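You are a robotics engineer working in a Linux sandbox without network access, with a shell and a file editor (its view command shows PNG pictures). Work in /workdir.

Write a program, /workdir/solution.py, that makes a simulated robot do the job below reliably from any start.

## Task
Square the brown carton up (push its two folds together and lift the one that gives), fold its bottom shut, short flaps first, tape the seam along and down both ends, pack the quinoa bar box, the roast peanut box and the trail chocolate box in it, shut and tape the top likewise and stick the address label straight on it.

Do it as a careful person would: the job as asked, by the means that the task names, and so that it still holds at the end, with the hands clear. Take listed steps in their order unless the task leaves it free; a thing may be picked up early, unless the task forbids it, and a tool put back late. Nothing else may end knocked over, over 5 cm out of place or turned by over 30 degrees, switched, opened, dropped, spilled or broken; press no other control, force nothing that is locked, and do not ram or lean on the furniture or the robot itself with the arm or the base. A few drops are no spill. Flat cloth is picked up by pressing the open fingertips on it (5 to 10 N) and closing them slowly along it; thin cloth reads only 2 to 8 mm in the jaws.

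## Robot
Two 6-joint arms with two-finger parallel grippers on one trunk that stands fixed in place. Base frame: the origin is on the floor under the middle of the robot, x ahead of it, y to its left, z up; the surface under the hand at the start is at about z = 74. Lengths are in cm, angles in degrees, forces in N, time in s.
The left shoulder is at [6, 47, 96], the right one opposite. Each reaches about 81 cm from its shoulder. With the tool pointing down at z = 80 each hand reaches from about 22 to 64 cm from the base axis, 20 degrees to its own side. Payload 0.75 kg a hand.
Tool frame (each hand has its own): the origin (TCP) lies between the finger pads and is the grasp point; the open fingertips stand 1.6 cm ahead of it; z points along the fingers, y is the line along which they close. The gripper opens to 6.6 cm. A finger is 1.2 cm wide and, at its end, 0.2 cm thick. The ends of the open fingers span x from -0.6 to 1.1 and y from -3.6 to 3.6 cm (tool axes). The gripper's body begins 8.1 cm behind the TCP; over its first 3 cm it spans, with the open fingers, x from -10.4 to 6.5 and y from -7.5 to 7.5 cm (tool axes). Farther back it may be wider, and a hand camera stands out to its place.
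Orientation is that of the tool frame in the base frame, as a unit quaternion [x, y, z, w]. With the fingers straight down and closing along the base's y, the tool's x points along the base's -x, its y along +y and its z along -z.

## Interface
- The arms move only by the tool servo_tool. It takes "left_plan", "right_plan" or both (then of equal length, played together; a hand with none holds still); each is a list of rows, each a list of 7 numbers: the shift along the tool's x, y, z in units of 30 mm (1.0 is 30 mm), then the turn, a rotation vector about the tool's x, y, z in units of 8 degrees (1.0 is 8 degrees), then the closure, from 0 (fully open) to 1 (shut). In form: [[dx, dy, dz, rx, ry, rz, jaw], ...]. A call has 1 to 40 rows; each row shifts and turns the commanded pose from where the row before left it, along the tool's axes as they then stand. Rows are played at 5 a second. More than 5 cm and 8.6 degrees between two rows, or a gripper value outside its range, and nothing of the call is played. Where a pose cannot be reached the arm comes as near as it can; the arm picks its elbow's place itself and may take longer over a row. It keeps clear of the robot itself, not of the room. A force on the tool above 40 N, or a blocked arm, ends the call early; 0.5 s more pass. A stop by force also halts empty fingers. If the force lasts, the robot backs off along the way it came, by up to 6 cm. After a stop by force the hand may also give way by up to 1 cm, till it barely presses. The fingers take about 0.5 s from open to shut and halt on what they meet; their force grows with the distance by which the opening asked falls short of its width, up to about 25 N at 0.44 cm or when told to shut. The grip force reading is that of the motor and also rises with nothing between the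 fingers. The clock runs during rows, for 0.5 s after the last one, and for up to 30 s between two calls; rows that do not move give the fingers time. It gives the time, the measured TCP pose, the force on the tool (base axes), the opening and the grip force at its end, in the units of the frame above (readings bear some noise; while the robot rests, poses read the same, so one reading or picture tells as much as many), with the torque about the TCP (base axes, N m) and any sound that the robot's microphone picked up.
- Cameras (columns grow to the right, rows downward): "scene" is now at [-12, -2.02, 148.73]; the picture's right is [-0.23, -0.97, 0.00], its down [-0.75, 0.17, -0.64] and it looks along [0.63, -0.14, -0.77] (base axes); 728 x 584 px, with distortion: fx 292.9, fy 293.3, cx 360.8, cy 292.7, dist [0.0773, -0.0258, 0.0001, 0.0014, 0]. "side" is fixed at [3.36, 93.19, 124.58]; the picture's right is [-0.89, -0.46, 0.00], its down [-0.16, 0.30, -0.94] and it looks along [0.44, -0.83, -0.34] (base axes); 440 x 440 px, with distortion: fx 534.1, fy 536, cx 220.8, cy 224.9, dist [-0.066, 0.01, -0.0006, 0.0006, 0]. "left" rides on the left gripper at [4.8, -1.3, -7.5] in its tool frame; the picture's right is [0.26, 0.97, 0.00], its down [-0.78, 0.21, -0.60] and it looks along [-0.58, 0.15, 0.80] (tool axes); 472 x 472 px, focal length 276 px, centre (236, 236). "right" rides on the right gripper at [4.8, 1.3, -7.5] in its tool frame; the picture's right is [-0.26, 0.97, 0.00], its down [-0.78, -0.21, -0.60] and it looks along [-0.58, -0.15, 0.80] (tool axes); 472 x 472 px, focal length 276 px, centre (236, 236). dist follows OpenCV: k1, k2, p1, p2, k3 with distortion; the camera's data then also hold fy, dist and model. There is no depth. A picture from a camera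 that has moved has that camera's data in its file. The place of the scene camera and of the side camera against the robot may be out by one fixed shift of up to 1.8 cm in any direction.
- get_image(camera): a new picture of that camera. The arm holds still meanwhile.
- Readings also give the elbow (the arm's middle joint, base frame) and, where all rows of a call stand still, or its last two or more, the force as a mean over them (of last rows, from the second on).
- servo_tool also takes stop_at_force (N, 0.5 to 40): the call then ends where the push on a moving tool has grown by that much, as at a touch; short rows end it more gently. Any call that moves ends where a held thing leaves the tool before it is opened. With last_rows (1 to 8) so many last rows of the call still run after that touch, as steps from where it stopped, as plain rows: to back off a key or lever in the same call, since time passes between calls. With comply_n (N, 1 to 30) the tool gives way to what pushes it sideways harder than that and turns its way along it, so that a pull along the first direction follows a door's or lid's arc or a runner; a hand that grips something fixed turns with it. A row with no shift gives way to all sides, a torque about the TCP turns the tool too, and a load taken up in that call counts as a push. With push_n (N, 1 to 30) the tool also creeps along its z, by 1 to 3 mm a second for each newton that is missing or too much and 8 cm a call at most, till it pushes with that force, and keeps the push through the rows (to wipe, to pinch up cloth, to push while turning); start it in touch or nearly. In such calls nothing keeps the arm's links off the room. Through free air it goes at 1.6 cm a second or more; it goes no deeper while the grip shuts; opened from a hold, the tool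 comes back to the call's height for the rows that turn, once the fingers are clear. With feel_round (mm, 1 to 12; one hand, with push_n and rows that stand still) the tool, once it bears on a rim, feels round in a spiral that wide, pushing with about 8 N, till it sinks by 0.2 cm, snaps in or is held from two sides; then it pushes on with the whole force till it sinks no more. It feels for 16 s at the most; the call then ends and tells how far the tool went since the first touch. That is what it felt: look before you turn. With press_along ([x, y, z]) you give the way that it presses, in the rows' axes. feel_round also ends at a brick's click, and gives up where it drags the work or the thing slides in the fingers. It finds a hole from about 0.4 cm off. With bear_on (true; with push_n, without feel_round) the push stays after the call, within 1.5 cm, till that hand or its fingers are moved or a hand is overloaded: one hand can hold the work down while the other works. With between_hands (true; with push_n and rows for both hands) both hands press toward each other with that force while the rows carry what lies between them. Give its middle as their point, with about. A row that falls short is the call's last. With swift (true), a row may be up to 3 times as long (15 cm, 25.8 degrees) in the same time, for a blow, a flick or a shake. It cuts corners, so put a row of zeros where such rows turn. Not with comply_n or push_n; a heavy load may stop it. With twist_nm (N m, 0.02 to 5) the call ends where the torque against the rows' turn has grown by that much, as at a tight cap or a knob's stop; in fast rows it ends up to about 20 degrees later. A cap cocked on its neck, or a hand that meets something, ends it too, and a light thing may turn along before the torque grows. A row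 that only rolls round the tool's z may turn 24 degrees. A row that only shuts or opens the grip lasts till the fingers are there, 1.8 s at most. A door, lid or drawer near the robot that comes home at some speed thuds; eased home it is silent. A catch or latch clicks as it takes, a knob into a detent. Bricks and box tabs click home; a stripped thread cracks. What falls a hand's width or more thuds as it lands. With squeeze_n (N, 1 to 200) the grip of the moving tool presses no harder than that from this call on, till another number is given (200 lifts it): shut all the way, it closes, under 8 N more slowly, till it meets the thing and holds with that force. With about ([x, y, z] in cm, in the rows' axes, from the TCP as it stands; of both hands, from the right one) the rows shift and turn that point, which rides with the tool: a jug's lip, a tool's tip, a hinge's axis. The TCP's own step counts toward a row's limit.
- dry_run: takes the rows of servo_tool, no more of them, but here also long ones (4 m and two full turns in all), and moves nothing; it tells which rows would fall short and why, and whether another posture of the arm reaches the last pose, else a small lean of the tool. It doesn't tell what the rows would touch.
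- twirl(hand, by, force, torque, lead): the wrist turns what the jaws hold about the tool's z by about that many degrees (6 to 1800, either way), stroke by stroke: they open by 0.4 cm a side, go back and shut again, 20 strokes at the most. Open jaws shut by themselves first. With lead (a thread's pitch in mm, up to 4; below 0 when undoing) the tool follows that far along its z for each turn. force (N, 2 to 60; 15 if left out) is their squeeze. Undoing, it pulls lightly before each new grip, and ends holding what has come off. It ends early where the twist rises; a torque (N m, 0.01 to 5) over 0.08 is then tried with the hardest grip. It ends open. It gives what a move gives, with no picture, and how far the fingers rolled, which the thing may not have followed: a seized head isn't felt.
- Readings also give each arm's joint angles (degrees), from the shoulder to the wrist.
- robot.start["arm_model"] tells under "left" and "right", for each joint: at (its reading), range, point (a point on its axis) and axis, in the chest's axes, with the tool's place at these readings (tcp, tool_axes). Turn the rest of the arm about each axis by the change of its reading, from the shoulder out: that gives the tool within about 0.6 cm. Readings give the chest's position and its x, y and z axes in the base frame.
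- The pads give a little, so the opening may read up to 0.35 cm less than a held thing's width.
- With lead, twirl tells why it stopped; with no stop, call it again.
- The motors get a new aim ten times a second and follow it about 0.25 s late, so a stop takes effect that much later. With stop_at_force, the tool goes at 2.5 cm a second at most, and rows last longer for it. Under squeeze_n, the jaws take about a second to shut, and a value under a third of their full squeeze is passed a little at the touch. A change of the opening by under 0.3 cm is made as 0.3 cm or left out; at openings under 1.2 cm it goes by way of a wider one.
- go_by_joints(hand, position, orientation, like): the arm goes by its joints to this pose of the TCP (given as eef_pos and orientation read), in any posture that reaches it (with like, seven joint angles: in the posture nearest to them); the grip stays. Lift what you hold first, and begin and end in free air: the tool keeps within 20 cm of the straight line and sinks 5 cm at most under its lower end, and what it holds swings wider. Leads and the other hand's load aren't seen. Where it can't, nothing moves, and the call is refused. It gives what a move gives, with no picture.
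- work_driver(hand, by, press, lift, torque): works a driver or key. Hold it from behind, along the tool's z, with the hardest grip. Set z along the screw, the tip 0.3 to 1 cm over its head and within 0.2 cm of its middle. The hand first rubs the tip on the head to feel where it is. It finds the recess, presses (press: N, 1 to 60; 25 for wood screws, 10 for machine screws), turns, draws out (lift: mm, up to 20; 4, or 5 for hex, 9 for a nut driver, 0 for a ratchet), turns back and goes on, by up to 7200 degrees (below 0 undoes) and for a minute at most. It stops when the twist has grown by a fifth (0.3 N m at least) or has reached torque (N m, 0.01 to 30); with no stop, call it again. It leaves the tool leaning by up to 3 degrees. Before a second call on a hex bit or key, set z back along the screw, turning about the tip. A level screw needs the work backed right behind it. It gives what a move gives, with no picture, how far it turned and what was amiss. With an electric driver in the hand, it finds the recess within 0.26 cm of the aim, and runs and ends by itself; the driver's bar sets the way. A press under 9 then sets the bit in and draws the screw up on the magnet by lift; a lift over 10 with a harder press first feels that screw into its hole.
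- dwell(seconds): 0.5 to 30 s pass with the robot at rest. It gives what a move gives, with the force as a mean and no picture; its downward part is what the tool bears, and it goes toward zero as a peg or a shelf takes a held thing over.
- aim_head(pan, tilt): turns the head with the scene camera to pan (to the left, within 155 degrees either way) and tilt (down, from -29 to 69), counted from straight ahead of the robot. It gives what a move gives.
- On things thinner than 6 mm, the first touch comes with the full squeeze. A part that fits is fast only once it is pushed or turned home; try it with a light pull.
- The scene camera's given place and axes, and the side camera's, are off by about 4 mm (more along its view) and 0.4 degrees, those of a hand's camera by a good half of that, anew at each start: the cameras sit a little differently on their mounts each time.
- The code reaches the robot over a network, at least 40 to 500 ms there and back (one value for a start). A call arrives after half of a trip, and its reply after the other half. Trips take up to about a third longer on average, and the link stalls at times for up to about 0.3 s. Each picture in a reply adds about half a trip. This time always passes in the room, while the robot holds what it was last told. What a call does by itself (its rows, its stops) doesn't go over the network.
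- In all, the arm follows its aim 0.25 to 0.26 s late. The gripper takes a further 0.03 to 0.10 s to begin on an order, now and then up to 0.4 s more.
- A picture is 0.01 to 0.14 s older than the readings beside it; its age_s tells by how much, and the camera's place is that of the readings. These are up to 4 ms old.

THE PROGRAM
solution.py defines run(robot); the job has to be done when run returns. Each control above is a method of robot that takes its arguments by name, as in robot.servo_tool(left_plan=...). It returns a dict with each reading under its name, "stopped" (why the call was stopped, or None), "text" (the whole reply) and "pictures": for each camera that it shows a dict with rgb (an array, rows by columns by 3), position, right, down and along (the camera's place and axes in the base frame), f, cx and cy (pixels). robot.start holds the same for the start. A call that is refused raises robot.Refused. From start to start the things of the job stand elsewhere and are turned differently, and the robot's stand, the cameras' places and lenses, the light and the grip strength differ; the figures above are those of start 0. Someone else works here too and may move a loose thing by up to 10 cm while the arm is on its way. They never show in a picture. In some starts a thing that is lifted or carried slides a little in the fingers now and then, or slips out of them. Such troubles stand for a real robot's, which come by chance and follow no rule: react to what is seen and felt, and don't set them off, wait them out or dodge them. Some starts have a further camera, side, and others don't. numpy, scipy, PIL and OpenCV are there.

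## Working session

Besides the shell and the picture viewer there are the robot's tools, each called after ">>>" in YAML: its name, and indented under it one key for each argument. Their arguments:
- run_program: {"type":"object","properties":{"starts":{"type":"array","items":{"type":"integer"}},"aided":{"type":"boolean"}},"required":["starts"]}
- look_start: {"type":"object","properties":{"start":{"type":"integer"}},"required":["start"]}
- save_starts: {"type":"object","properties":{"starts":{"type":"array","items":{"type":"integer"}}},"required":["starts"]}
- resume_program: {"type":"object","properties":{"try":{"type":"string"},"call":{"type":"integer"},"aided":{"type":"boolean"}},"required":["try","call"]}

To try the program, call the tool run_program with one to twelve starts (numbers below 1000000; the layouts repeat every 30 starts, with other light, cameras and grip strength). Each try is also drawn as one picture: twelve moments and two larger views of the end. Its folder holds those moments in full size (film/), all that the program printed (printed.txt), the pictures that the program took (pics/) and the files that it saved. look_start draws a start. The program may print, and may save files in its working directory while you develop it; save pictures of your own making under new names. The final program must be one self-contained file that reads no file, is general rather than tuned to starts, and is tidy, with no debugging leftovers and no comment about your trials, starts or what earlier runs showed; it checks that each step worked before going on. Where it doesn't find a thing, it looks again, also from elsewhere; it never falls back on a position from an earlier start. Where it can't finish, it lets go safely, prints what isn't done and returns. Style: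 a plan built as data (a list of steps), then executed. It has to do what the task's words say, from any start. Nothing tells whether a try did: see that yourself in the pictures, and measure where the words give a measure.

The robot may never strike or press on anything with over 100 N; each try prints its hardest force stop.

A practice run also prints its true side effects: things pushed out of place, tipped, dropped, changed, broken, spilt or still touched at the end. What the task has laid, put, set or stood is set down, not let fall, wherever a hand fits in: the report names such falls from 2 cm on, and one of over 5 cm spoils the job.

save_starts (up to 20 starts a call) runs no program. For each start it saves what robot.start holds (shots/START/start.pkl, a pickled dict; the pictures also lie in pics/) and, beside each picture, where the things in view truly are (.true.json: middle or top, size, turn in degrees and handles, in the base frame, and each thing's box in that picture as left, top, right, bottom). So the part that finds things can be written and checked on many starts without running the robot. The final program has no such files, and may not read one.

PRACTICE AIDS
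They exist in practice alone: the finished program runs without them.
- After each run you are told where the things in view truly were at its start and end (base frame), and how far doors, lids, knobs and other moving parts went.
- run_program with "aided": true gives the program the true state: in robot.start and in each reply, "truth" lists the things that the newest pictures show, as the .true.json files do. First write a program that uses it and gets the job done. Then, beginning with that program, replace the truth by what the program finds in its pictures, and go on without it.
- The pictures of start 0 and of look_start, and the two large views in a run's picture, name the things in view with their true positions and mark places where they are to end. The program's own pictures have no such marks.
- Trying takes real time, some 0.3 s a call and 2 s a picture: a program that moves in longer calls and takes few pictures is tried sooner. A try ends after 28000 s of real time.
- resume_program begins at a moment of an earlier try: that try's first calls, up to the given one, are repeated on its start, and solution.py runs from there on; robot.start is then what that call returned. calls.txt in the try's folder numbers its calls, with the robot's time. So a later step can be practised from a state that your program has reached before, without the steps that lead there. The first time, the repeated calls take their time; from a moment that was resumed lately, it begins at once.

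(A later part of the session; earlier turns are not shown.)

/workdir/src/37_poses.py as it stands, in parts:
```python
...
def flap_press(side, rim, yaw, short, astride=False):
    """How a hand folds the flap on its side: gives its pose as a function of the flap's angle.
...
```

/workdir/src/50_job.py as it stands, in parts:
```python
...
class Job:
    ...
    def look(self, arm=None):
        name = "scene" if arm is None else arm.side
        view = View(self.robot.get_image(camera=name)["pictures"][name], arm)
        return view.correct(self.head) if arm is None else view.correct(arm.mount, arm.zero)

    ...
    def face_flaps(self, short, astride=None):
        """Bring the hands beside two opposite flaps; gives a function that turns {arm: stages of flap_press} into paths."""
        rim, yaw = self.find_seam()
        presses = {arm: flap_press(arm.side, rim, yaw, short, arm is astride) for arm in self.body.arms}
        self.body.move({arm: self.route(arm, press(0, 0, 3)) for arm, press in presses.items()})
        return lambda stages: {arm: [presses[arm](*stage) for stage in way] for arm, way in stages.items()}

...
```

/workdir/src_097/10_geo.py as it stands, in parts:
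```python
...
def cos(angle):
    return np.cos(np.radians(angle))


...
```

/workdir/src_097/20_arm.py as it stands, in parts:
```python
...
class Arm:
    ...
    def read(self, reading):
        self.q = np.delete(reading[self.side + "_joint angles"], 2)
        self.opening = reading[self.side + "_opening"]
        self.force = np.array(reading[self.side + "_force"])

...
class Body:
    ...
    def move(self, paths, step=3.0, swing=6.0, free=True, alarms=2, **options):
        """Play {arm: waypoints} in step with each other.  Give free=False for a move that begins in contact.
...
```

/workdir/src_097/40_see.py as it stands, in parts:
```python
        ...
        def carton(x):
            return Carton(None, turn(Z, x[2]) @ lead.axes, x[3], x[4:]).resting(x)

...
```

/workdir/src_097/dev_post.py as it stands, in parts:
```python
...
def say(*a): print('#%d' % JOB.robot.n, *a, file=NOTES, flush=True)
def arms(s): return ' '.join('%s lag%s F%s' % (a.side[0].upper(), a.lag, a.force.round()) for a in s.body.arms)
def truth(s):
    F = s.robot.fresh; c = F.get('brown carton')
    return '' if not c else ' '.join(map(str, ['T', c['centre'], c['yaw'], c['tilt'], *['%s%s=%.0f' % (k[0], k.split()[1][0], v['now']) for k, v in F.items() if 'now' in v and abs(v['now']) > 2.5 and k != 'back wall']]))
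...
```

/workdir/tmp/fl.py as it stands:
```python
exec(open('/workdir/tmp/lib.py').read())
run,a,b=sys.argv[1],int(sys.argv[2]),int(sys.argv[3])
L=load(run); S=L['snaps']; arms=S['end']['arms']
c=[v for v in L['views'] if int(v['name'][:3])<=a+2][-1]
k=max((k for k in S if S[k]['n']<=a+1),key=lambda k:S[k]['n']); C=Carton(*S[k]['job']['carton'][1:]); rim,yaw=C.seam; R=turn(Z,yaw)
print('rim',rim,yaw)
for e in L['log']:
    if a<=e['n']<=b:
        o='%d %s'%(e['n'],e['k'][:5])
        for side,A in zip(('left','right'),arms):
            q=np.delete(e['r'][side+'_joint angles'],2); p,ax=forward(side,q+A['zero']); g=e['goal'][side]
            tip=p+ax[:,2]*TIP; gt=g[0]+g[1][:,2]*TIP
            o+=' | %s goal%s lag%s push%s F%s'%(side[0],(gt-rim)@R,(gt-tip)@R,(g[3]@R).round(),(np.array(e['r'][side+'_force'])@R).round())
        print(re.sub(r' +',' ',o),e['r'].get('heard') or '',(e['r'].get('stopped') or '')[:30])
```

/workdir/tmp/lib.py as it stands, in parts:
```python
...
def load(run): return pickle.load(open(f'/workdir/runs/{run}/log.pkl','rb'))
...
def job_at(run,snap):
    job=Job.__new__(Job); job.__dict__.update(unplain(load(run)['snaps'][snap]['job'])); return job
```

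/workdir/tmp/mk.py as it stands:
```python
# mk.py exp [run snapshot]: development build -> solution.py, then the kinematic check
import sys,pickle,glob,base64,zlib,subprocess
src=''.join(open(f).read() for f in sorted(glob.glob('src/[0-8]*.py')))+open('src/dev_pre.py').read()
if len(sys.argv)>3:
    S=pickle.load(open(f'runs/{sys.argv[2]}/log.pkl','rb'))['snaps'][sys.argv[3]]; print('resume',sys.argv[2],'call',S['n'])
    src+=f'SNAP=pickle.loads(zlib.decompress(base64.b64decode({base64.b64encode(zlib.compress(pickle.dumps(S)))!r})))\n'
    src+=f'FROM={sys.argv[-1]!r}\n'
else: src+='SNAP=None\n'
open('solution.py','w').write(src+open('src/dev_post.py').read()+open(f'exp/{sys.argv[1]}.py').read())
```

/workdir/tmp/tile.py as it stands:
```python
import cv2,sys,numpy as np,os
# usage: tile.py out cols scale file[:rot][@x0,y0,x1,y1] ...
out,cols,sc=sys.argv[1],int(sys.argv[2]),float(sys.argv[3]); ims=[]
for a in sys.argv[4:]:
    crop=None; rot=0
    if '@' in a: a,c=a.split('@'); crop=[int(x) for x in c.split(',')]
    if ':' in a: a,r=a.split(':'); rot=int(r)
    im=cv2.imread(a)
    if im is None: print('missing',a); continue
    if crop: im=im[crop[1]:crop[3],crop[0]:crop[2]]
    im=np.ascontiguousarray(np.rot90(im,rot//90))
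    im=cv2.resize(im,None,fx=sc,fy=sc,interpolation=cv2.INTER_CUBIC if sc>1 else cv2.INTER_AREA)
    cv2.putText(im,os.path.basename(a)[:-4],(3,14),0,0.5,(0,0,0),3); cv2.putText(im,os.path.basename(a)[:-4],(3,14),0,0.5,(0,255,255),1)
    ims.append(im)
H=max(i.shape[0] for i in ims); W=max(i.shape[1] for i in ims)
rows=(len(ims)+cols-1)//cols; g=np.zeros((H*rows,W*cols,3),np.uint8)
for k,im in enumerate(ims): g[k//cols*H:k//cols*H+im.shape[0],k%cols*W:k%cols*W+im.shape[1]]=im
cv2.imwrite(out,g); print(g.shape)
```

>>> run_program:
  starts: [34,40,41,51,53]
  aided: true

```text
start 34: the program ran to its end; ended at 505 s after 198 calls; force stops 0; side effects: none; picture: runs/101_start34/film.png
truly, at the start (base frame, cm): brown carton middle [46.1, -16.0, 74.2], turned -96.0 degrees; quinoa bar box middle [41.3, 0.7, 75.9], turned 9.0 degrees; brown carton inside top [41.7, -15.6, 81.8], turned -96.0 degrees; roast peanut box middle [42.8, 10.5, 76.0], turned 8.0 degrees; trail chocolate box middle [53.1, 8.0, 75.5], turned -100.0 degrees; address label middle [62.7, 5.5, 81.5], turned -95.0 degrees; brown carton left bottom flap middle [38.0, -11.7, 74.8], turned to 0.0 degrees (shut 90.0, open 0.0); brown carton back bottom flap middle [35.8, -30.1, 75.1], turned to 0.0 degrees (shut 90.0, open 0.0); brown carton back wall middle [44.6, -31.0, 75.1], turned to 178.0 degrees (shut 90.0, open 0.0); brown carton right bottom flap middle [35.8, -33.6, 74.4], turned to -0.0 degrees (shut 90.0, open 0.0); brown carton left wall middle [46.5, -12.6, 74.8], turned to 2.0 degrees (shut 90.0, open 0.0); brown carton front bottom flap middle [37.3, -15.2, 74.2], turned to 0.0 degrees (shut 90.0, open 0.0); brown carton right wall middle [44.3, -34.5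, 74.4], turned to 2.0 degrees (shut 90.0, open 0.0); brown carton back top flap middle [53.4, -31.9, 75.1], turned to 0.0 degrees (shut 90.0, open 0.0); brown carton right top flap middle [52.7, -35.3, 74.4], turned to -0.0 degrees (shut 90.0, open 0.0); label feeder middle [65.3, 5.2, 77.7], turned -95.0 degrees
truly, at the end (base frame, cm): brown carton middle [52.7, -7.0, 86.6], turned 96.0 degrees; quinoa bar box middle [47.1, 30.3, 75.9], turned -89.0 degrees; brown carton inside top [45.1, -7.8, 91.1], turned 96.0 degrees; roast peanut box middle [37.3, 30.9, 76.0], turned -89.0 degrees; trail chocolate box middle [56.3, 29.5, 75.5], turned -90.0 degrees; address label middle [62.7, 5.5, 81.5], turned -95.0 degrees; red tape gun middle [62.1, -57.0, 76.9], turned -2.0 degrees
truly, parts that move: brown carton left bottom flap turns from 90 (shut) to 0 (open) degrees: 0 at the start, 0 to 151.8 on the way, 92.1 at the end; brown carton back bottom flap turns from 90 (shut) to 0 (open) degrees: 0 at the start, -18.1 to 0.6 on the way, -7.4 at the end; brown carton back wall turns from 90 (shut) to 0 (open) degrees: 178 at the start, 45 to 178 on the way, 90.4 at the end; brown carton right bottom flap turns from 90 (shut) to 0 (open) degrees: -0 at the start, -0 to 151.8 on the way, 92.1 at the end; brown carton left wall turns from 90 (shut) to 0 (open) degrees: 2 at the start, 2 to 135 on the way, 89.6 at the end; brown carton front bottom flap turns from 90 (shut) to 0 (open) degrees: 0 at the start, -19 to 1 on the way, -8 at the end; brown carton right wall turns from 90 (shut) to 0 (open) degrees: 2 at the start, 2 to 135 on the way, 89.6 at the end; brown carton back top flap turns from 90 (shut) to 0 (open) degrees: 0 at the start, -0.1 to 2.1 on the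 way, 2.1 at the end
#175 10 set_short TROUBLE a flap has sprung back
end at call 198 10 set_short

start 40: the program ran to its end; ended at 448 s after 175 calls; force stops 0; side effects: none; picture: runs/101_start40/film.png
truly, at the start (base frame, cm): brown carton middle [53.3, -17.0, 74.2], turned -101.0 degrees; quinoa bar box middle [40.7, 2.6, 75.9], turned -1.0 degrees; brown carton inside top [49.0, -16.2, 81.8], turned -101.0 degrees; roast peanut box middle [41.8, 12.8, 76.0], turned -19.0 degrees; trail chocolate box middle [52.5, 4.0, 75.5], turned -67.0 degrees; address label middle [63.2, 4.7, 81.5], turned -74.0 degrees; brown carton left bottom flap middle [45.7, -12.0, 74.8], turned to 0.0 degrees (shut 90.0, open 0.0); brown carton front bottom flap middle [44.6, -15.3, 74.2], turned to 0.0 degrees (shut 90.0, open 0.0); brown carton left wall middle [54.0, -13.6, 74.8], turned to 2.0 degrees (shut 90.0, open 0.0); label feeder middle [65.7, 5.4, 77.7], turned -74.0 degrees; brown carton back bottom flap middle [41.8, -30.1, 75.1], turned to 0.0 degrees (shut 90.0, open 0.0); brown carton right bottom flap middle [41.5, -33.6, 74.4], turned to -0.0 degrees (shut 90.0, open 0.0); brown carton left top flap middle [62.4, -15.2, 74.8], turned to 0.0 degrees (shut 90.0, open 0.0); brown carton back wall middle [50.5, -31.7, 75.1], turned to 178.0 degrees (shut 90.0, open 0.0)
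truly, at the end (base frame, cm): brown carton middle [52.1, -8.8, 86.6], turned 93.0 degrees; quinoa bar box middle [47.2, 30.6, 75.9], turned -89.0 degrees; brown carton inside top [44.4, -9.3, 91.1], turned 93.0 degrees; roast peanut box middle [37.5, 31.2, 76.0], turned -90.0 degrees; trail chocolate box middle [56.5, 25.8, 75.5], turned -90.0 degrees; address label middle [63.2, 4.7, 81.5], turned -74.0 degrees; red tape gun middle [60.8, -60.0, 76.9], turned -2.0 degrees
truly, parts that move: brown carton left bottom flap turns from 90 (shut) to 0 (open) degrees: 0 at the start, 0 to 151.6 on the way, 92.1 at the end; brown carton front bottom flap turns from 90 (shut) to 0 (open) degrees: 0 at the start, -20.2 to 0.4 on the way, -8.7 at the end; brown carton left wall turns from 90 (shut) to 0 (open) degrees: 2 at the start, 2 to 135 on the way, 89 at the end; brown carton back bottom flap turns from 90 (shut) to 0 (open) degrees: 0 at the start, -19.2 to 0.6 on the way, -8.3 at the end; brown carton right bottom flap turns from 90 (shut) to 0 (open) degrees: -0 at the start, -0 to 151.7 on the way, 91.8 at the end; brown carton left top flap turns from 90 (shut) to 0 (open) degrees: 0 at the start, 0 to 0 on the way, 0 at the end; brown carton back wall turns from 90 (shut) to 0 (open) degrees: 178 at the start, 45 to 178 on the way, 91 at the end; brown carton back top flap turns from 90 (shut) to 0 (open) degrees: 0 at the start, -0.1 to 2 on the way, 2 at the end
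end at call 175 10 set_short

start 41: the program ran to its end; ended at 542 s after 189 calls; force stops 0; side effects: none; picture: runs/101_start41/film.png
truly, at the start (base frame, cm): brown carton middle [49.2, -19.1, 74.2], turned -77.0 degrees; quinoa bar box middle [41.9, 0.1, 75.9], turned -12.0 degrees; brown carton inside top [44.9, -20.1, 81.8], turned -77.0 degrees; roast peanut box middle [41.8, 12.0, 76.0], turned 17.0 degrees; trail chocolate box middle [52.9, 5.3, 75.5], turned -85.0 degrees; address label middle [61.7, 5.7, 81.5], turned -101.0 degrees; brown carton left bottom flap middle [40.1, -17.6, 74.8], turned to 0.0 degrees (shut 90.0, open 0.0); brown carton front bottom flap middle [40.6, -21.2, 74.2], turned to 0.0 degrees (shut 90.0, open 0.0); brown carton left wall middle [48.4, -15.7, 74.8], turned to 2.0 degrees (shut 90.0, open 0.0); brown carton back bottom flap middle [44.0, -35.7, 75.1], turned to 0.0 degrees (shut 90.0, open 0.0); brown carton right bottom flap middle [45.2, -39.1, 74.4], turned to -0.0 degrees (shut 90.0, open 0.0); brown carton back wall middle [52.6, -33.7, 75.1], turned to 178.0 degrees (shut 90.0, open 0.0); label feeder middle [64.2, 5.2, 77.7], turned -101.0 degrees; brown carton left top flap middle [56.7, -13.8, 74.8], turned to 0.0 degrees (shut 90.0, open 0.0); brown carton front top flap middle [57.9, -17.1, 74.2], turned to 0.0 degrees (shut 90.0, open 0.0); brown carton right wall middle [53.4, -37.2, 74.4], turned to 2.0 degrees (shut 90.0, open 0.0)
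truly, at the end (base frame, cm): brown carton middle [35.5, -10.5, 83.6], turned -87.0 degrees; quinoa bar box middle [46.9, 30.8, 75.9], turned -90.0 degrees; brown carton inside top [31.3, -17.2, 87.7], turned -87.0 degrees; roast peanut box middle [37.3, 31.3, 76.0], turned -89.0 degrees; trail chocolate box middle [56.4, 30.0, 75.5], turned -89.0 degrees; address label middle [61.7, 5.7, 81.5], turned -101.0 degrees; red tape gun middle [55.4, -56.6, 76.9], turned 6.0 degrees; brown carton back bottom flap middle [27.4, -26.6, 84.0], turned to -5.9 degrees (shut 90.0, open 0.0); brown carton back wall middle [36.2, -25.8, 83.8], turned to 122.1 degrees (shut 90.0, open 0.0); brown carton back top flap middle [45.1, -25.4, 83.8], turned to -1.2 degrees (shut 90.0, open 0.0)
truly, parts that move: brown carton left bottom flap turns from 90 (shut) to 0 (open) degrees: 0 at the start, -1.1 to 10.4 on the way, -0.7 at the end; brown carton front bottom flap turns from 90 (shut) to 0 (open) degrees: 0 at the start, -21.6 to 1.2 on the way, -9.6 at the end; brown carton left wall turns from 90 (shut) to 0 (open) degrees: 2 at the start, 2 to 135 on the way, 57.9 at the end; brown carton back bottom flap turns from 90 (shut) to 0 (open) degrees: 0 at the start, -20.3 to 0 on the way, -5.9 at the end; brown carton right bottom flap turns from 90 (shut) to 0 (open) degrees: -0 at the start, -0 to 4.9 on the way, 1.2 at the end; brown carton back wall turns from 90 (shut) to 0 (open) degrees: 178 at the start, 45 to 178 on the way, 122.1 at the end; brown carton left top flap turns from 90 (shut) to 0 (open) degrees: 0 at the start, -0.1 to 0 on the way, -0 at the end; brown carton front top flap turns from 90 (shut) to 0 (open) degrees: 0 at the start, 0 to 3.3 on the way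, 1.2 at the end
#146 9 fold_pair TROUBLE a flap is stuck
#168 9 fold_pair TROUBLE the carton was not found
#176 9 fold_pair TROUBLE the left arm cannot reach that far
#183 9 fold_pair TROUBLE the left arm cannot reach that far
GAVE UP fold the bottom's short flaps the left arm cannot reach that far
end at call 189 9 fold_pair

start 51: the program ran to its end; ended at 512 s after 185 calls; force stops 0; side effects: none; picture: runs/101_start51/film.png
truly, at the start (base frame, cm): quinoa bar box middle [41.5, 2.0, 75.9], turned 0.0 degrees; brown carton inside top [47.0, -17.5, 81.8], turned -90.0 degrees; roast peanut box middle [42.5, 12.0, 76.0], turned 0.0 degrees; trail chocolate box middle [52.5, 6.0, 75.5], turned -90.0 degrees; address label middle [62.9, 6.0, 81.5], turned -90.0 degrees; brown carton left bottom flap middle [43.0, -14.0, 74.8], turned to 0.0 degrees (shut 90.0, open 0.0); brown carton front bottom flap middle [42.6, -17.5, 74.2], turned to 0.0 degrees (shut 90.0, open 0.0); brown carton back bottom flap middle [42.6, -32.5, 75.1], turned to 0.0 degrees (shut 90.0, open 0.0); brown carton left wall middle [51.5, -14.0, 74.8], turned to 2.0 degrees (shut 90.0, open 0.0); brown carton right bottom flap middle [43.0, -36.0, 74.4], turned to -0.0 degrees (shut 90.0, open 0.0); brown carton back wall middle [51.5, -32.5, 75.1], turned to 178.0 degrees (shut 90.0, open 0.0); label feeder middle [65.5, 6.0, 77.7], turned -90.0 degrees; brown carton right wall middle [51.5, -36.0, 74.4], turned to 2.0 degrees (shut 90.0, open 0.0); brown carton left top flap middle [60.0, -14.0, 74.8], turned to 0.0 degrees (shut 90.0, open 0.0); brown carton front top flap middle [60.4, -17.5, 74.2], turned to 0.0 degrees (shut 90.0, open 0.0)
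truly, at the end (base frame, cm): brown carton middle [50.8, -9.2, 86.6], turned 93.0 degrees; quinoa bar box middle [46.6, 30.6, 75.9], turned -90.0 degrees; brown carton inside top [43.1, -9.6, 91.1], turned 93.0 degrees; roast peanut box middle [37.2, 31.2, 76.0], turned -90.0 degrees; trail chocolate box middle [56.2, 29.5, 75.5], turned -90.0 degrees; address label middle [62.9, 6.0, 81.5], turned -90.0 degrees; red tape gun middle [55.5, -56.0, 76.9], turned 10.0 degrees
truly, parts that move: brown carton left bottom flap turns from 90 (shut) to 0 (open) degrees: 0 at the start, 0 to 151.5 on the way, 92 at the end; brown carton front bottom flap turns from 90 (shut) to 0 (open) degrees: 0 at the start, -19.7 to 1.2 on the way, -8.6 at the end; brown carton back bottom flap turns from 90 (shut) to 0 (open) degrees: 0 at the start, -22.5 to 0 on the way, -10.2 at the end; brown carton left wall turns from 90 (shut) to 0 (open) degrees: 2 at the start, 2 to 135 on the way, 89.1 at the end; brown carton right bottom flap turns from 90 (shut) to 0 (open) degrees: -0 at the start, -0 to 151.5 on the way, 91.9 at the end; brown carton back wall turns from 90 (shut) to 0 (open) degrees: 178 at the start, 45 to 178 on the way, 90.9 at the end; brown carton right wall turns from 90 (shut) to 0 (open) degrees: 2 at the start, 2 to 135 on the way, 89.1 at the end; brown carton left top flap turns from 90 (shut) to 0 (open) degrees: 0 at the start, 0 to 0 on the way, 0 at the end
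end at call 185 10 set_short

start 53: the program ran to its end; ended at 529 s after 182 calls; force stops 0; side effects: none; picture: runs/101_start53/film.png
truly, at the start (base frame, cm): quinoa bar box middle [41.5, 2.0, 75.9], turned 0.0 degrees; brown carton inside top [47.0, -17.5, 81.8], turned -90.0 degrees; roast peanut box middle [42.5, 12.0, 76.0], turned 0.0 degrees; trail chocolate box middle [52.5, 6.0, 75.5], turned -90.0 degrees; address label middle [62.9, 6.0, 81.5], turned -90.0 degrees; brown carton left bottom flap middle [43.0, -14.0, 74.8], turned to 0.0 degrees (shut 90.0, open 0.0); brown carton front bottom flap middle [42.6, -17.5, 74.2], turned to 0.0 degrees (shut 90.0, open 0.0); brown carton left wall middle [51.5, -14.0, 74.8], turned to 2.0 degrees (shut 90.0, open 0.0); brown carton back bottom flap middle [42.6, -32.5, 75.1], turned to 0.0 degrees (shut 90.0, open 0.0); brown carton right bottom flap middle [43.0, -36.0, 74.4], turned to -0.0 degrees (shut 90.0, open 0.0); brown carton back wall middle [51.5, -32.5, 75.1], turned to 178.0 degrees (shut 90.0, open 0.0); brown carton left top flap middle [60.0, -14.0, 74.8], turned to 0.0 degrees (shut 90.0, open 0.0); brown carton right wall middle [51.5, -36.0, 74.4], turned to 2.0 degrees (shut 90.0, open 0.0); brown carton front top flap middle [60.4, -17.5, 74.2], turned to 0.0 degrees (shut 90.0, open 0.0); brown carton back top flap middle [60.4, -32.5, 75.1], turned to 0.0 degrees (shut 90.0, open 0.0); brown carton right top flap middle [60.0, -36.0, 74.4], turned to -0.0 degrees (shut 90.0, open 0.0)
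truly, at the end (base frame, cm): brown carton middle [51.1, -9.7, 86.6], turned 91.0 degrees; quinoa bar box middle [47.5, 30.6, 75.9], turned -91.0 degrees; brown carton inside top [43.4, -9.8, 91.1], turned 91.0 degrees; roast peanut box middle [37.9, 31.4, 76.0], turned -92.0 degrees; trail chocolate box middle [56.8, 29.1, 75.5], turned -92.0 degrees; address label middle [62.9, 6.0, 81.5], turned -90.0 degrees; red tape gun middle [55.5, -56.0, 76.9], turned 10.0 degrees
truly, parts that move: brown carton left bottom flap turns from 90 (shut) to 0 (open) degrees: 0 at the start, 0 to 151.2 on the way, 91.8 at the end; brown carton front bottom flap turns from 90 (shut) to 0 (open) degrees: 0 at the start, -20.1 to 0.2 on the way, -8.7 at the end; brown carton left wall turns from 90 (shut) to 0 (open) degrees: 2 at the start, 2 to 135 on the way, 89.2 at the end; brown carton back bottom flap turns from 90 (shut) to 0 (open) degrees: 0 at the start, -21.9 to 0 on the way, -9.8 at the end; brown carton right bottom flap turns from 90 (shut) to 0 (open) degrees: -0 at the start, -0 to 151.6 on the way, 92 at the end; brown carton back wall turns from 90 (shut) to 0 (open) degrees: 178 at the start, 45 to 178 on the way, 90.8 at the end; brown carton left top flap turns from 90 (shut) to 0 (open) degrees: 0 at the start, 0 to 0 on the way, 0 at the end; brown carton right wall turns from 90 (shut) to 0 (open) degrees: 2 at the start, 2 to 135 on the way, 89.2 at the end
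end at call 182 10 set_short
```

```bash
cd /workdir && for s in 34 40 41 51 53; do echo == $s; awk '/-- 8 /,/-- 11 /' runs/101_start$s/notes.txt | grep -v -- " -- " | sed -e 's/  */ /g' | cut -c1-190 | head -9; done
```

```text
== 34
#142 carton [44.8 -8.4 86.5] yaw 92 wall 88 q 0.63 [-8. -8. 6. -2.] T [52.4, -7.8, 86.6] 93.0 90
#146 crease L lag[-0.3 -0.1 0. ] F[-2. 2. 2.] R lag[-0.2 0.2 -0.2] F[ 2. -1. 8.] T [52.9, -7.6, 86.6] 95.0 90 rb=4 lb=74 lw=88 rw=88 bb=-7 fb=-8
#148 crease L lag[-0.3 -0.2 0.1] F[-2. 1. 1.] R lag[-0.2 0.1 -0.2] F[2. 1. 7.] T [53.0, -7.6, 86.6] 95.0 90 rb=3 lb=83 lw=88 rw=88 bb=-7 fb=-8
#151 crease L lag[-0.3 -0.1 -0.1] F[-1. 1. 4.] R lag[-0.1 0.2 0.2] F[ 0. -0. 4.] T [52.9, -7.6, 86.6] 95.0 90 rb=82 lb=87 lw=87 rw=87 fb=-8 bb=-7
#153 crease L lag[ 0. -0.1 0.1] F[-3. 2. 4.] R lag[-0. 0.2 0.4] F[-0. 0. 4.] T [52.8, -7.6, 86.6] 95.0 90 rb=94 lb=88 lw=87 rw=87 bb=-7 fb=-8
#155 hold L lag[-0. -0.1 0.2] F[-4. 3. 4.] R lag[-0. 0.2 0.4] F[0. 1. 4.] T [52.8, -7.6, 86.6] 95.0 90 rb=95 lb=88 lw=87 rw=87 bb=-7 fb=-8
#159 carton [45.4 -8.3 86.5] yaw 95 wall 88 q 0.72 [-10. -8. -40. 54.] T [53.0, -7.5, 86.6] 96.0 90
#171 hold L lag[ 0.1 0.4 -0.2] F[ 8. -15. 3.] R lag[ 0.2 -0.4 -0.2] F[4. 9. 6.] T [52.7, -7.2, 86.6] 96.0 90 rb=152 lb=152 rw=89 lw=89 fb=-8 bb=-7
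#175 carton [45.2 -8.2 86.5] yaw 96 wall 90 q 0.72 [-10. -8. 72. 90.] T [52.8, -7.2, 86.6] 96.0 90
== 40
#142 carton [44.8 -8.8 86.5] yaw 92 wall 88 q 0.60 [-8. -8. 6. -2.] T [52.1, -8.5, 86.6] 92.0 90
#146 crease L lag[-0.1 0. -0.1] F[-1. 1. 0.] R lag[-0.1 0.1 0. ] F[1. 1. 5.] T [52.2, -8.5, 86.6] 92.0 90 rb=3 lb=78 lw=90 rw=90 fb=-9 bb=-8
#148 crease L lag[-0.1 0. -0. ] F[-2. 1. 1.] R lag[-0. 0.1 0.2] F[2. 2. 5.] T [52.1, -8.7, 86.6] 92.0 90 lb=90 lw=90 rw=90 fb=-9 bb=-8
#151 crease L lag[-0.3 -0. -0.3] F[-1. 1. 6.] R lag[0. 0.2 0.3] F[-0. 0. 5.] T [52.1, -8.9, 86.6] 92.0 90 rb=78 lb=92 lw=90 rw=90 fb=-9 bb=-8
#153 crease L lag[-0.3 -0. -0.1] F[-2. 0. 5.] R lag[-0. 0.2 0.3] F[-1. -0. 5.] T [52.1, -8.9, 86.6] 92.0 90 rb=90 lb=92 lw=90 rw=90 fb=-9 bb=-8
#155 hold L lag[-0.2 -0.1 0. ] F[-3. 2. 4.] R lag[-0. 0.3 0.4] F[-1. 1. 4.] T [52.1, -8.9, 86.6] 92.0 90 rb=92 lb=92 lw=90 rw=90 fb=-9 bb=-8
#159 carton [45. -9.1 86.5] yaw 92 wall 88 q 0.71 [-8. -9. 58. 56.] T [52.3, -9.0, 86.6] 93.0 90
#171 hold L lag[ 0.3 0.4 -0.3] F[ 8. -14. 3.] R lag[ 0.2 -0.7 -0.5] F[ 3. 10. 7.] T [51.9, -8.8, 86.6] 93.0 90 rb=152 lb=152 rw=89 lw=89 fb=-9 bb=-8
#175 carton [44.8 -8.9 86.5] yaw 93 wall 90 q 0.62 [ -8. -8. -50. 90.] T [52.1, -8.8, 86.6] 93.0 90
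== 41
#140 carton [44.7 -8.5 86.5] yaw 90 wall 88 q 0.65 [-13. -10. 0. -2.] T [51.5, -8.2, 86.6] 91.0 90
#144 crease L lag[-0.5 -0.2 -0.1] F[-2. 3. 0.] R lag[-1.1 0.5 -1.9] F[ 1. -6. 20.] T [55.3, -9.7, 86.6] 114.0 90 rb=5 lb=10 rw=48 lw=48 bb=-15 fb=-10 bt=-3
#146 crease L lag[-0.6 -0.3 -0.1] F[-1. 2. 0.] R lag[-1.3 0.3 -2.5] F[-0. -6. 24.] T [55.4, -9.7, 86.6] 114.0 90 rb=4 lb=10 rw=47 lw=47 bb=-16 fb=-10 ft=3
#146 TROUBLE a flap is stuck [('steps', 't = carry_out(job, actions)'), ('carry_out', 'action(job, *arguments)'), ('fold_pair', 'self.break_crease(paths, short, first, second, lambda share:'
#153 carton [ 35.1 -12. 86.5] yaw 62 wall 93 q 0.41 [-58. -72. 62. 2.] T [35.4, -9.2, 86.2] -55.0 82
#153 carton [ 35.1 -12. 86.5] yaw 62 wall 93 q 0.41 [-58. -72. 62. 2.] T [35.4, -9.2, 86.2] -55.0 82
#161 carton [ 40.4 -16.5 86.5] yaw 86 wall 93 q 0.24 [18. -4. 68. 86.] T [35.5, -10.5, 83.6] -87.0 58 bb=-6
#161 carton [ 43.5 -13.1 86.5] yaw 0 wall 90 q 0.33 [ 90. 90. 71. -70.] T [35.5, -10.5, 83.6] -87.0 58 bb=-6
#162 carton [ 40.4 -16.4 86.5] yaw 86 wall 94 q 0.24 [17. -4. 60. 82.] T [35.5, -10.5, 83.6] -87.0 58 bb=-6
== 51
#152 carton [42.7 -9.5 86.5] yaw 90 wall 87 q 0.56 [ -4. -11. -0. 0.] T [50.5, -9.8, 86.6] 90.0 90
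#156 crease L lag[0.1 0. 0.1] F[-3. 2. 2.] R lag[ 0. -0.1 -0.2] F[1. 0. 8.] T [50.8, -9.6, 86.6] 91.0 90 rb=4 lb=72 lw=88 rw=88 bb=-10 fb=-9
#158 crease L lag[-0. -0. 0.1] F[-1. 1. 1.] R lag[ 0.1 -0.1 -0.1] F[1. 2. 6.] T [50.8, -9.7, 86.7] 91.0 90 lb=82 lw=88 rw=88 bb=-10 fb=-9
#161 crease L lag[ 0.1 0.1 -0.1] F[-3. 2. 4.] R lag[ 0. -0.1 0.1] F[ 2. -0. 8.] T [50.6, -9.7, 86.6] 92.0 90 rb=75 lb=84 lw=87 rw=87 bb=-10 fb=-9
#163 crease L lag[ 0.2 0.3 -0.1] F[-2. 0. 5.] R lag[ 0.1 -0.1 0.1] F[-1. 1. 7.] T [50.6, -9.7, 86.6] 92.0 90 rb=84 lb=84 lw=87 rw=87 bb=-10 fb=-9
#165 hold L lag[ 0.3 0.3 -0. ] F[-2. 1. 5.] R lag[ 0.1 -0.1 0.1] F[-3. 1. 7.] T [50.6, -9.7, 86.6] 92.0 90 rb=84 lb=84 lw=87 rw=87 bb=-10 fb=-9
#169 carton [42.9 -9.3 86.5] yaw 92 wall 87 q 0.67 [ -8. -10. 54. 52.] T [50.7, -9.8, 86.6] 93.0 90
#181 hold L lag[ 0.1 0.5 -0. ] F[ 7. -14. 2.] R lag[ 0.2 -0.5 -0.1] F[3. 8. 6.] T [50.8, -9.2, 86.6] 93.0 90 rb=151 lb=152 rw=89 lw=89 bb=-10 fb=-9
#185 carton [43. -9.1 86.5] yaw 93 wall 89 q 0.67 [ -8. -10. 99. 90.] T [50.8, -9.2, 86.6] 93.0 90
== 53
#149 carton [43.2 -9.2 86.5] yaw 89 wall 88 q 0.59 [ -9. -10. 10. -1.] T [51.0, -10.5, 86.6] 88.0 90
#153 crease L lag[-0.1 0. 0.1] F[-1. 2. 1.] R lag[-0. -0.1 0.1] F[2. 0. 6.] T [51.3, -10.0, 86.6] 90.0 90 rb=4 lb=75 lw=88 rw=88 bb=-10 fb=-9
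#155 crease L lag[-0.3 0. 0.1] F[1. 0. 1.] R lag[ 0. -0.2 0.1] F[0. 1. 6.] T [51.3, -10.2, 86.7] 89.0 90 lb=85 lw=88 rw=88 bb=-10 fb=-9
#158 crease L lag[-0.1 0.1 -0.1] F[-2. 1. 6.] R lag[ 0.1 -0.1 0.3] F[-1. 1. 4.] T [51.1, -10.2, 86.6] 90.0 90 rb=77 lb=87 lw=88 rw=88 bb=-10 fb=-9
#160 crease L lag[ 0. 0.2 -0. ] F[-3. 0. 5.] R lag[ 0.1 -0.1 0.4] F[-1. 2. 3.] T [51.1, -10.2, 86.6] 90.0 90 rb=88 lb=88 lw=88 rw=88 bb=-10 fb=-9
#162 hold L lag[0. 0.2 0.1] F[-3. 1. 3.] R lag[ 0.1 -0.1 0.4] F[1. 2. 3.] T [51.1, -10.2, 86.6] 90.0 90 rb=88 lb=88 lw=88 rw=88 bb=-10 fb=-9
#166 carton [43.5 -9.1 86.5] yaw 91 wall 88 q 0.71 [ -7. -10. 56. 54.] T [51.3, -10.2, 86.6] 90.0 90
#178 hold L lag[ 0. 0.4 -0.4] F[ 5. -13. 4.] R lag[ 0.2 -0.6 -0.1] F[ 5. 10. 3.] T [51.1, -9.8, 86.6] 91.0 90 lb=151 rb=152 lw=89 rw=89 bb=-10 fb=-9
#182 carton [43.4 -8.8 86.5] yaw 92 wall 89 q 0.68 [ -7. -10. 98. 90.] T [51.1, -9.7, 86.6] 91.0 90
```

```bash
cd /workdir && python3 tmp/fl.py 101_start41 141 146; cat > tmp/sk.py <<'E'
exec(open('/workdir/tmp/lib.py').read())
for s in (34,40,41,51,53):
    job=job_at('101_start%d'%s,'9'); rim,yaw=job.carton.seam
    print(s,rim,yaw,flap_press('right',rim,yaw,True,True).args,flap_press('left',rim,yaw,True).args, [a['zero'] for a in load('101_start%d'%s)['snaps']['9']['arms']])
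E
python3 tmp/sk.py; ls runs/101_start41/film; python3 tmp/tile.py tmp/a.png 2 2 runs/101_start41/140s.png@230,150,500,380 runs/101_start41/144screase.png@230,150,500,380 runs/101_start40/142s.png@230,150,500,380 runs/101_start40/146screase.png@230,150,500,380
```

```text
rim [44.7 -8.5 91.5] 90.25
141 servo | l goal[14.5 -0. 6. ] lag[-0.2 0.2 0.3] push[0. 0. 0.] F[-0. 0. 1.] | r goal[-15.6 -0. 2.9] lag[0.2 0.1 0.2] push[0. 0. 0.] F[-0. -1. 1.]  
142 servo | l goal[11.5 0. 3. ] lag[ 0. 0.1 -0.3] push[0. 0. 0.] F[3. 4. 1.] | r goal[-12.6 -0. 2.9] lag[0.1 0. 0.1] push[0. 0. 0.] F[-1. 4. 0.]  
143 servo | l goal[11.5 0. 3. ] lag[-0.2 0.5 -0.1] push[-1. 0. 0.] F[3. 2. 0.] | r goal[-8.7 0. -0.8] lag[ 0.5 1.1 -1.9] push[ 1. 0. -5.] F[-6. -1. 20.]  
145 servo | l goal[11.5 0. 3. ] lag[-0.3 0.6 -0.1] push[-0. 0. 0.] F[2. 1. 0.] | r goal[-8.8 0. -1.7] lag[ 0.3 1.3 -2.5] push[ 0. -0. -5.] F[-6. 1. 24.]  
34 [44.8 -8.4 91.5] 92.0 (0, -1) (0, 1) [array([ 2.5,  0.3, -0.5, -6. , -0.6,  0.9]), array([-1.2, -0.4,  0.6,  1.2,  0.8, -2.4])]
40 [44.8 -8.8 91.5] 91.75 (0, -1) (0, 1) [array([ 1.2, -0.1, -0.1, -3.6,  0. ,  0.6]), array([ 0.1, -0.3,  0. ,  0.4, -0.6, -1.1])]
41 [44.7 -8.5 91.5] 90.25 (0, -1) (0, 1) [array([-0.7, -0.5, -0.1,  3.4, -2.3, -4.3]), array([-0.6, -0.3, -0.3,  0.5, -0.3, -1.4])]
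51 [42.7 -9.5 91.5] 90.0 (0, -1) (0, 1) [array([-0.4,  0.1,  0.4,  0. ,  0.7,  0.7]), array([ 0.4,  0.3,  0.4,  0.1, -2. ,  1.5])]
53 [43.2 -9.2 91.5] 89.25 (0, -1) (0, 1) [array([-1.5,  0.3, -0. ,  1. ,  3.6, -1.7]), array([ 0.8,  0. ,  0.3,  1. , -3.1, -0.3])]
00_0s.png
01_48s.png
02_68s.png
03_127s.png
04_179s.png
05_237s.png
06_288s.png
07_358s.png
08_403s.png
09_458s.png
10_509s.png
11_542s.png
(920, 1080, 3)
```

View /workdir/tmp/a.png

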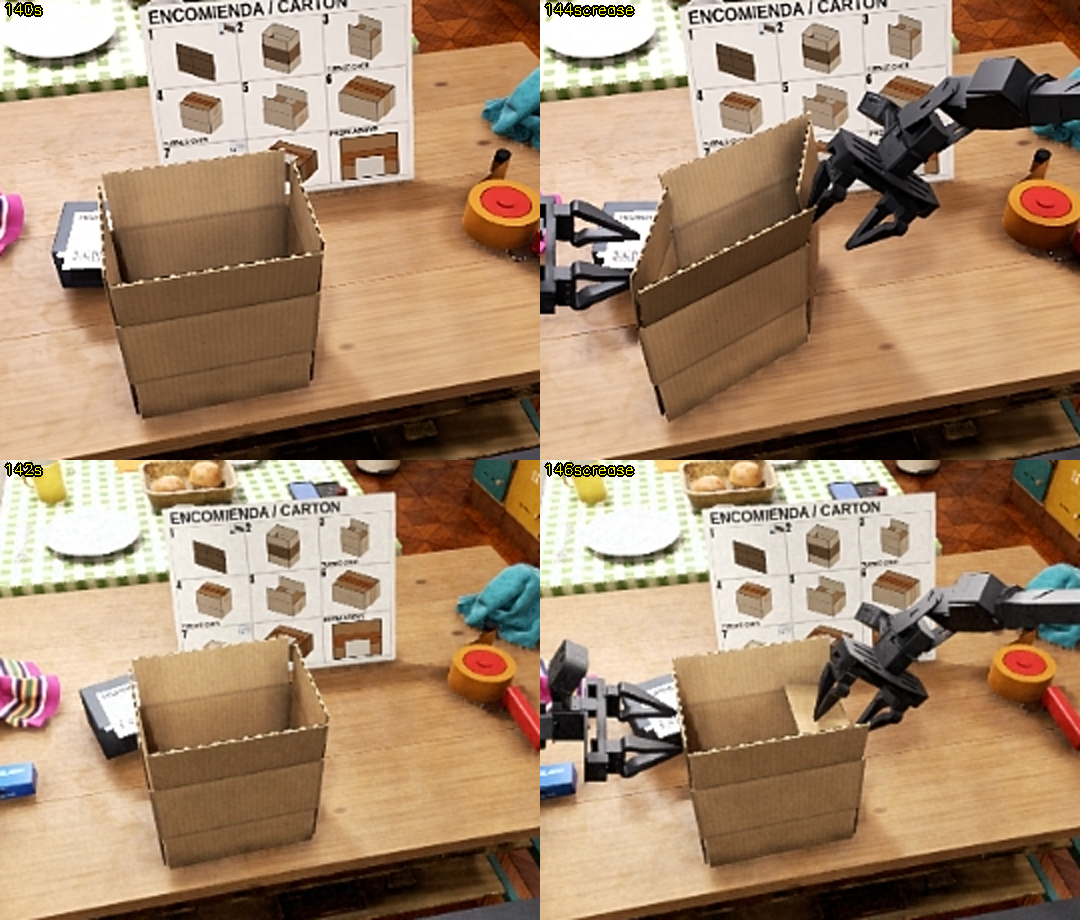

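```bash
cd /workdir && cat > exp/m1.py <<'E'
PICS = 1
def st(tag):
    JOB.look(None, 'x'); say(tag, arms(JOB), truth(JOB), JOB.robot.log[-1]['r']['time_s'])
def dev(job):
    body = job.body; L, R = body.arms
    paths = job.face_flaps(True, R)
    body.move(paths({R: [(0, 0, 2), (0, 0, 2), (0, 0)], L: [(0, 0, 2), (0, 0, 2, 3), (0, 0, 0, 3)]}), step=0.8); st('touch')
    for a in (0, 4, 8, 12, 16, 20, 24, 28):
        body.move(paths({R: [(a,)], L: [(0, cos(a), 0, 3)]}), step=1.5, swing=7, free=False); st(a)
        if a in (4, 12): job.look(R, 'x'); job.look(L, 'x')
E
python3 tmp/mk.py m1 101_start41 9
```

```text
resume 101_start41 call 140
```

>>> resume_program:
  try: "101_start41"
  call: 140
  aided: true

```text
start 41: the program ran to its end; ended at 412 s after 24 calls; force stops 0; side effects: parcel right bottom is still touched; parcel left bottom is still touched; parcel back bottom is still touched; picture: runs/102_start41/film.png
truly, at the start (base frame, cm): brown carton middle [49.2, -19.1, 74.2], turned -77.0 degrees; quinoa bar box middle [41.9, 0.1, 75.9], turned -12.0 degrees; brown carton inside top [44.9, -20.1, 81.8], turned -77.0 degrees; roast peanut box middle [41.8, 12.0, 76.0], turned 17.0 degrees; trail chocolate box middle [52.9, 5.3, 75.5], turned -85.0 degrees; address label middle [61.7, 5.7, 81.5], turned -101.0 degrees; brown carton left bottom flap middle [40.1, -17.6, 74.8], turned to 0.0 degrees (shut 90.0, open 0.0); brown carton front bottom flap middle [40.6, -21.2, 74.2], turned to 0.0 degrees (shut 90.0, open 0.0); brown carton left wall middle [48.4, -15.7, 74.8], turned to 2.0 degrees (shut 90.0, open 0.0); brown carton back bottom flap middle [44.0, -35.7, 75.1], turned to 0.0 degrees (shut 90.0,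 open 0.0); brown carton right bottom flap middle [45.2, -39.1, 74.4], turned to -0.0 degrees (shut 90.0, open 0.0); brown carton back wall middle [52.6, -33.7, 75.1], turned to 178.0 degrees (shut 90.0, open 0.0); label feeder middle [64.2, 5.2, 77.7], turned -101.0 degrees; brown carton left top flap middle [56.7, -13.8, 74.8], turned to 0.0 degrees (shut 90.0, open 0.0); brown carton front top flap middle [57.9, -17.1, 74.2], turned to 0.0 degrees (shut 90.0, open 0.0); brown carton right wall middle [53.4, -37.2, 74.4], turned to 2.0 degrees (shut 90.0, open 0.0)
truly, at the end (base frame, cm): brown carton middle [55.4, -7.5, 86.6], turned 112.0 degrees; quinoa bar box middle [46.9, 30.8, 75.9], turned -90.0 degrees; brown carton inside top [48.3, -10.5, 91.1], turned 112.0 degrees; roast peanut box middle [37.3, 31.3, 76.0], turned -89.0 degrees; trail chocolate box middle [56.4, 30.0, 75.5], turned -89.0 degrees; address label middle [61.7, 5.7, 81.5], turned -101.0 degrees; brown carton right bottom flap middle [43.5, 2.6, 95.1], turned to 5.5 degrees (shut 90.0, open 0.0); brown carton left bottom flap middle [51.9, -17.3, 95.1], turned to 5.4 degrees (shut 90.0, open 0.0); brown carton right wall middle [43.5, 3.0, 86.6], turned to 65.4 degrees (shut 90.0, open 0.0); brown carton left wall middle [51.9, -17.7, 86.6], turned to 65.4 degrees (shut 90.0, open 0.0); brown carton back bottom flap middle [39.5, -7.4, 95.5], turned to -9.7 degrees (shut 90.0, open 0.0); brown carton back wall middle [40.1, -7.1, 86.6], turned to 114.6 degrees (shut 90.0, open 0.0); brown carton right top flap middle [43.5, 3.0, 78.2], turned to -0.0 degrees (shut 90.0, open 0.0); brown carton front bottom flap middle [56.0, -7.3, 95.5], turned to -9.7 degrees (shut 90.0, open 0.0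); brown carton left top flap middle [51.9, -17.7, 78.2], turned to 0.0 degrees (shut 90.0, open 0.0); brown carton back top flap middle [40.1, -7.1, 77.8], turned to 0.1 degrees (shut 90.0, open 0.0)
truly, parts that move: brown carton left bottom flap turns from 90 (shut) to 0 (open) degrees: 0 at the start, 0 to 14.5 on the way, 5.4 at the end; brown carton front bottom flap turns from 90 (shut) to 0 (open) degrees: 0 at the start, -21.6 to 1.2 on the way, -9.7 at the end; brown carton left wall turns from 90 (shut) to 0 (open) degrees: 2 at the start, 2 to 135 on the way, 65.4 at the end; brown carton back bottom flap turns from 90 (shut) to 0 (open) degrees: 0 at the start, -20.3 to 0 on the way, -9.7 at the end; brown carton right bottom flap turns from 90 (shut) to 0 (open) degrees: -0 at the start, -0 to 7 on the way, 5.5 at the end; brown carton back wall turns from 90 (shut) to 0 (open) degrees: 178 at the start, 45 to 178 on the way, 114.6 at the end; brown carton left top flap turns from 90 (shut) to 0 (open) degrees: 0 at the start, 0 to 0 on the way, 0 at the end; brown carton front top flap turns from 90 (shut) to 0 (open) degrees: 0 at the start, 0 to 1.5 on the way, 1.4 at the end
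end at call 164
```

```bash
cd /workdir && sed -e 's/  */ /g' runs/102_start41/notes.txt; ls runs/102_start41/*.png | xargs -n1 basename | tr '\n' ' '; cd runs/102_start41; python3 ../../tmp/tile.py ../../tmp/a.png 4 1.35 $(for f in 1*sx.png; do echo $f@255,190,455,370; done | tail -8); python3 ../../tmp/tile.py ../../tmp/b.png 4 0.6 1*[rl]x.png
```

```text
#141 carton [44.7 -8.5 86.5] yaw 90 wall 88 q 0.65 [-12. -10. 0. -2.] T [51.5, -8.2, 86.6] 91.0 90
#144 touch L lag[-0.1 0. -0.1] F[-3. 3. 2.] R lag[-0.1 0.1 0.2] F[-3. -1. 0.] T [51.5, -8.3, 86.6] 91.0 90 lw=88 rw=88 fb=-10 bb=-9 400.8
#146 0 L lag[ 0.2 0.4 -0.2] F[-4. 3. 1.] R lag[-0. -0.3 0.2] F[-3. -2. 0.] T [51.5, -8.2, 86.6] 92.0 90 lb=4 lw=88 rw=88 fb=-10 bb=-9 402.1
#148 4 L lag[ 0.2 0.4 -0.2] F[-3. 4. 1.] R lag[ 0. -0.1 0.1] F[-1. -2. -3.] T [51.5, -8.2, 86.6] 92.0 90 rb=3 lb=6 lw=88 rw=88 fb=-10 bb=-9 403.4
#152 8 L lag[ 0.2 0.5 -0.2] F[-4. 4. 0.] R lag[-0. 0. 0.2] F[-0. -3. -2.] T [51.6, -8.2, 86.6] 92.0 90 rb=4 lb=9 lw=88 rw=88 fb=-10 bb=-9 405.1
#154 12 L lag[ 0.2 0.5 -0.2] F[-3. 4. -1.] R lag[-0.1 0.1 0.2] F[ 0. -3. -1.] T [51.7, -8.1, 86.6] 93.0 90 rb=5 lb=11 rw=88 lw=88 fb=-10 bb=-9 406.3
#158 16 L lag[ 0.1 0.4 -0.2] F[-3. 5. 0.] R lag[-0.1 0.2 0.3] F[ 1. -4. -2.] T [51.8, -7.9, 86.6] 93.0 90 rb=6 lb=12 rw=87 lw=88 fb=-10 bb=-9 408.0
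#160 20 L lag[ 0. 0.3 -0.2] F[-4. 5. 2.] R lag[-0.3 0.4 0.3] F[ 0. -4. -2.] T [52.0, -7.8, 86.6] 94.0 90 rb=7 lb=14 rw=87 lw=87 bb=-9 fb=-10 409.2
#162 24 L lag[ 0. 0.3 -0.2] F[-3. 3. 1.] R lag[-0. -0. 0.3] F[ 1. -2. -2.] T [55.3, -7.5, 86.6] 112.0 90 rb=6 lb=4 rw=66 lw=66 bb=-10 fb=-10 410.4
#164 28 L lag[ 0. 0.3 -0.2] F[-4. 4. 2.] R lag[-0.1 0.2 0.1] F[ 1. -4. -0.] T [55.4, -7.5, 86.6] 112.0 90 rb=6 lb=5 rw=65 lw=65 bb=-10 fb=-10 411.5
141s.png 144sx.png 146sx.png 148sx.png 149rx.png 150lx.png 152sx.png 154sx.png 155rx.png 156lx.png 158sx.png 160sx.png 162sx.png 164sx.png film.png (486, 1080, 3)
(283, 1132, 3)
```

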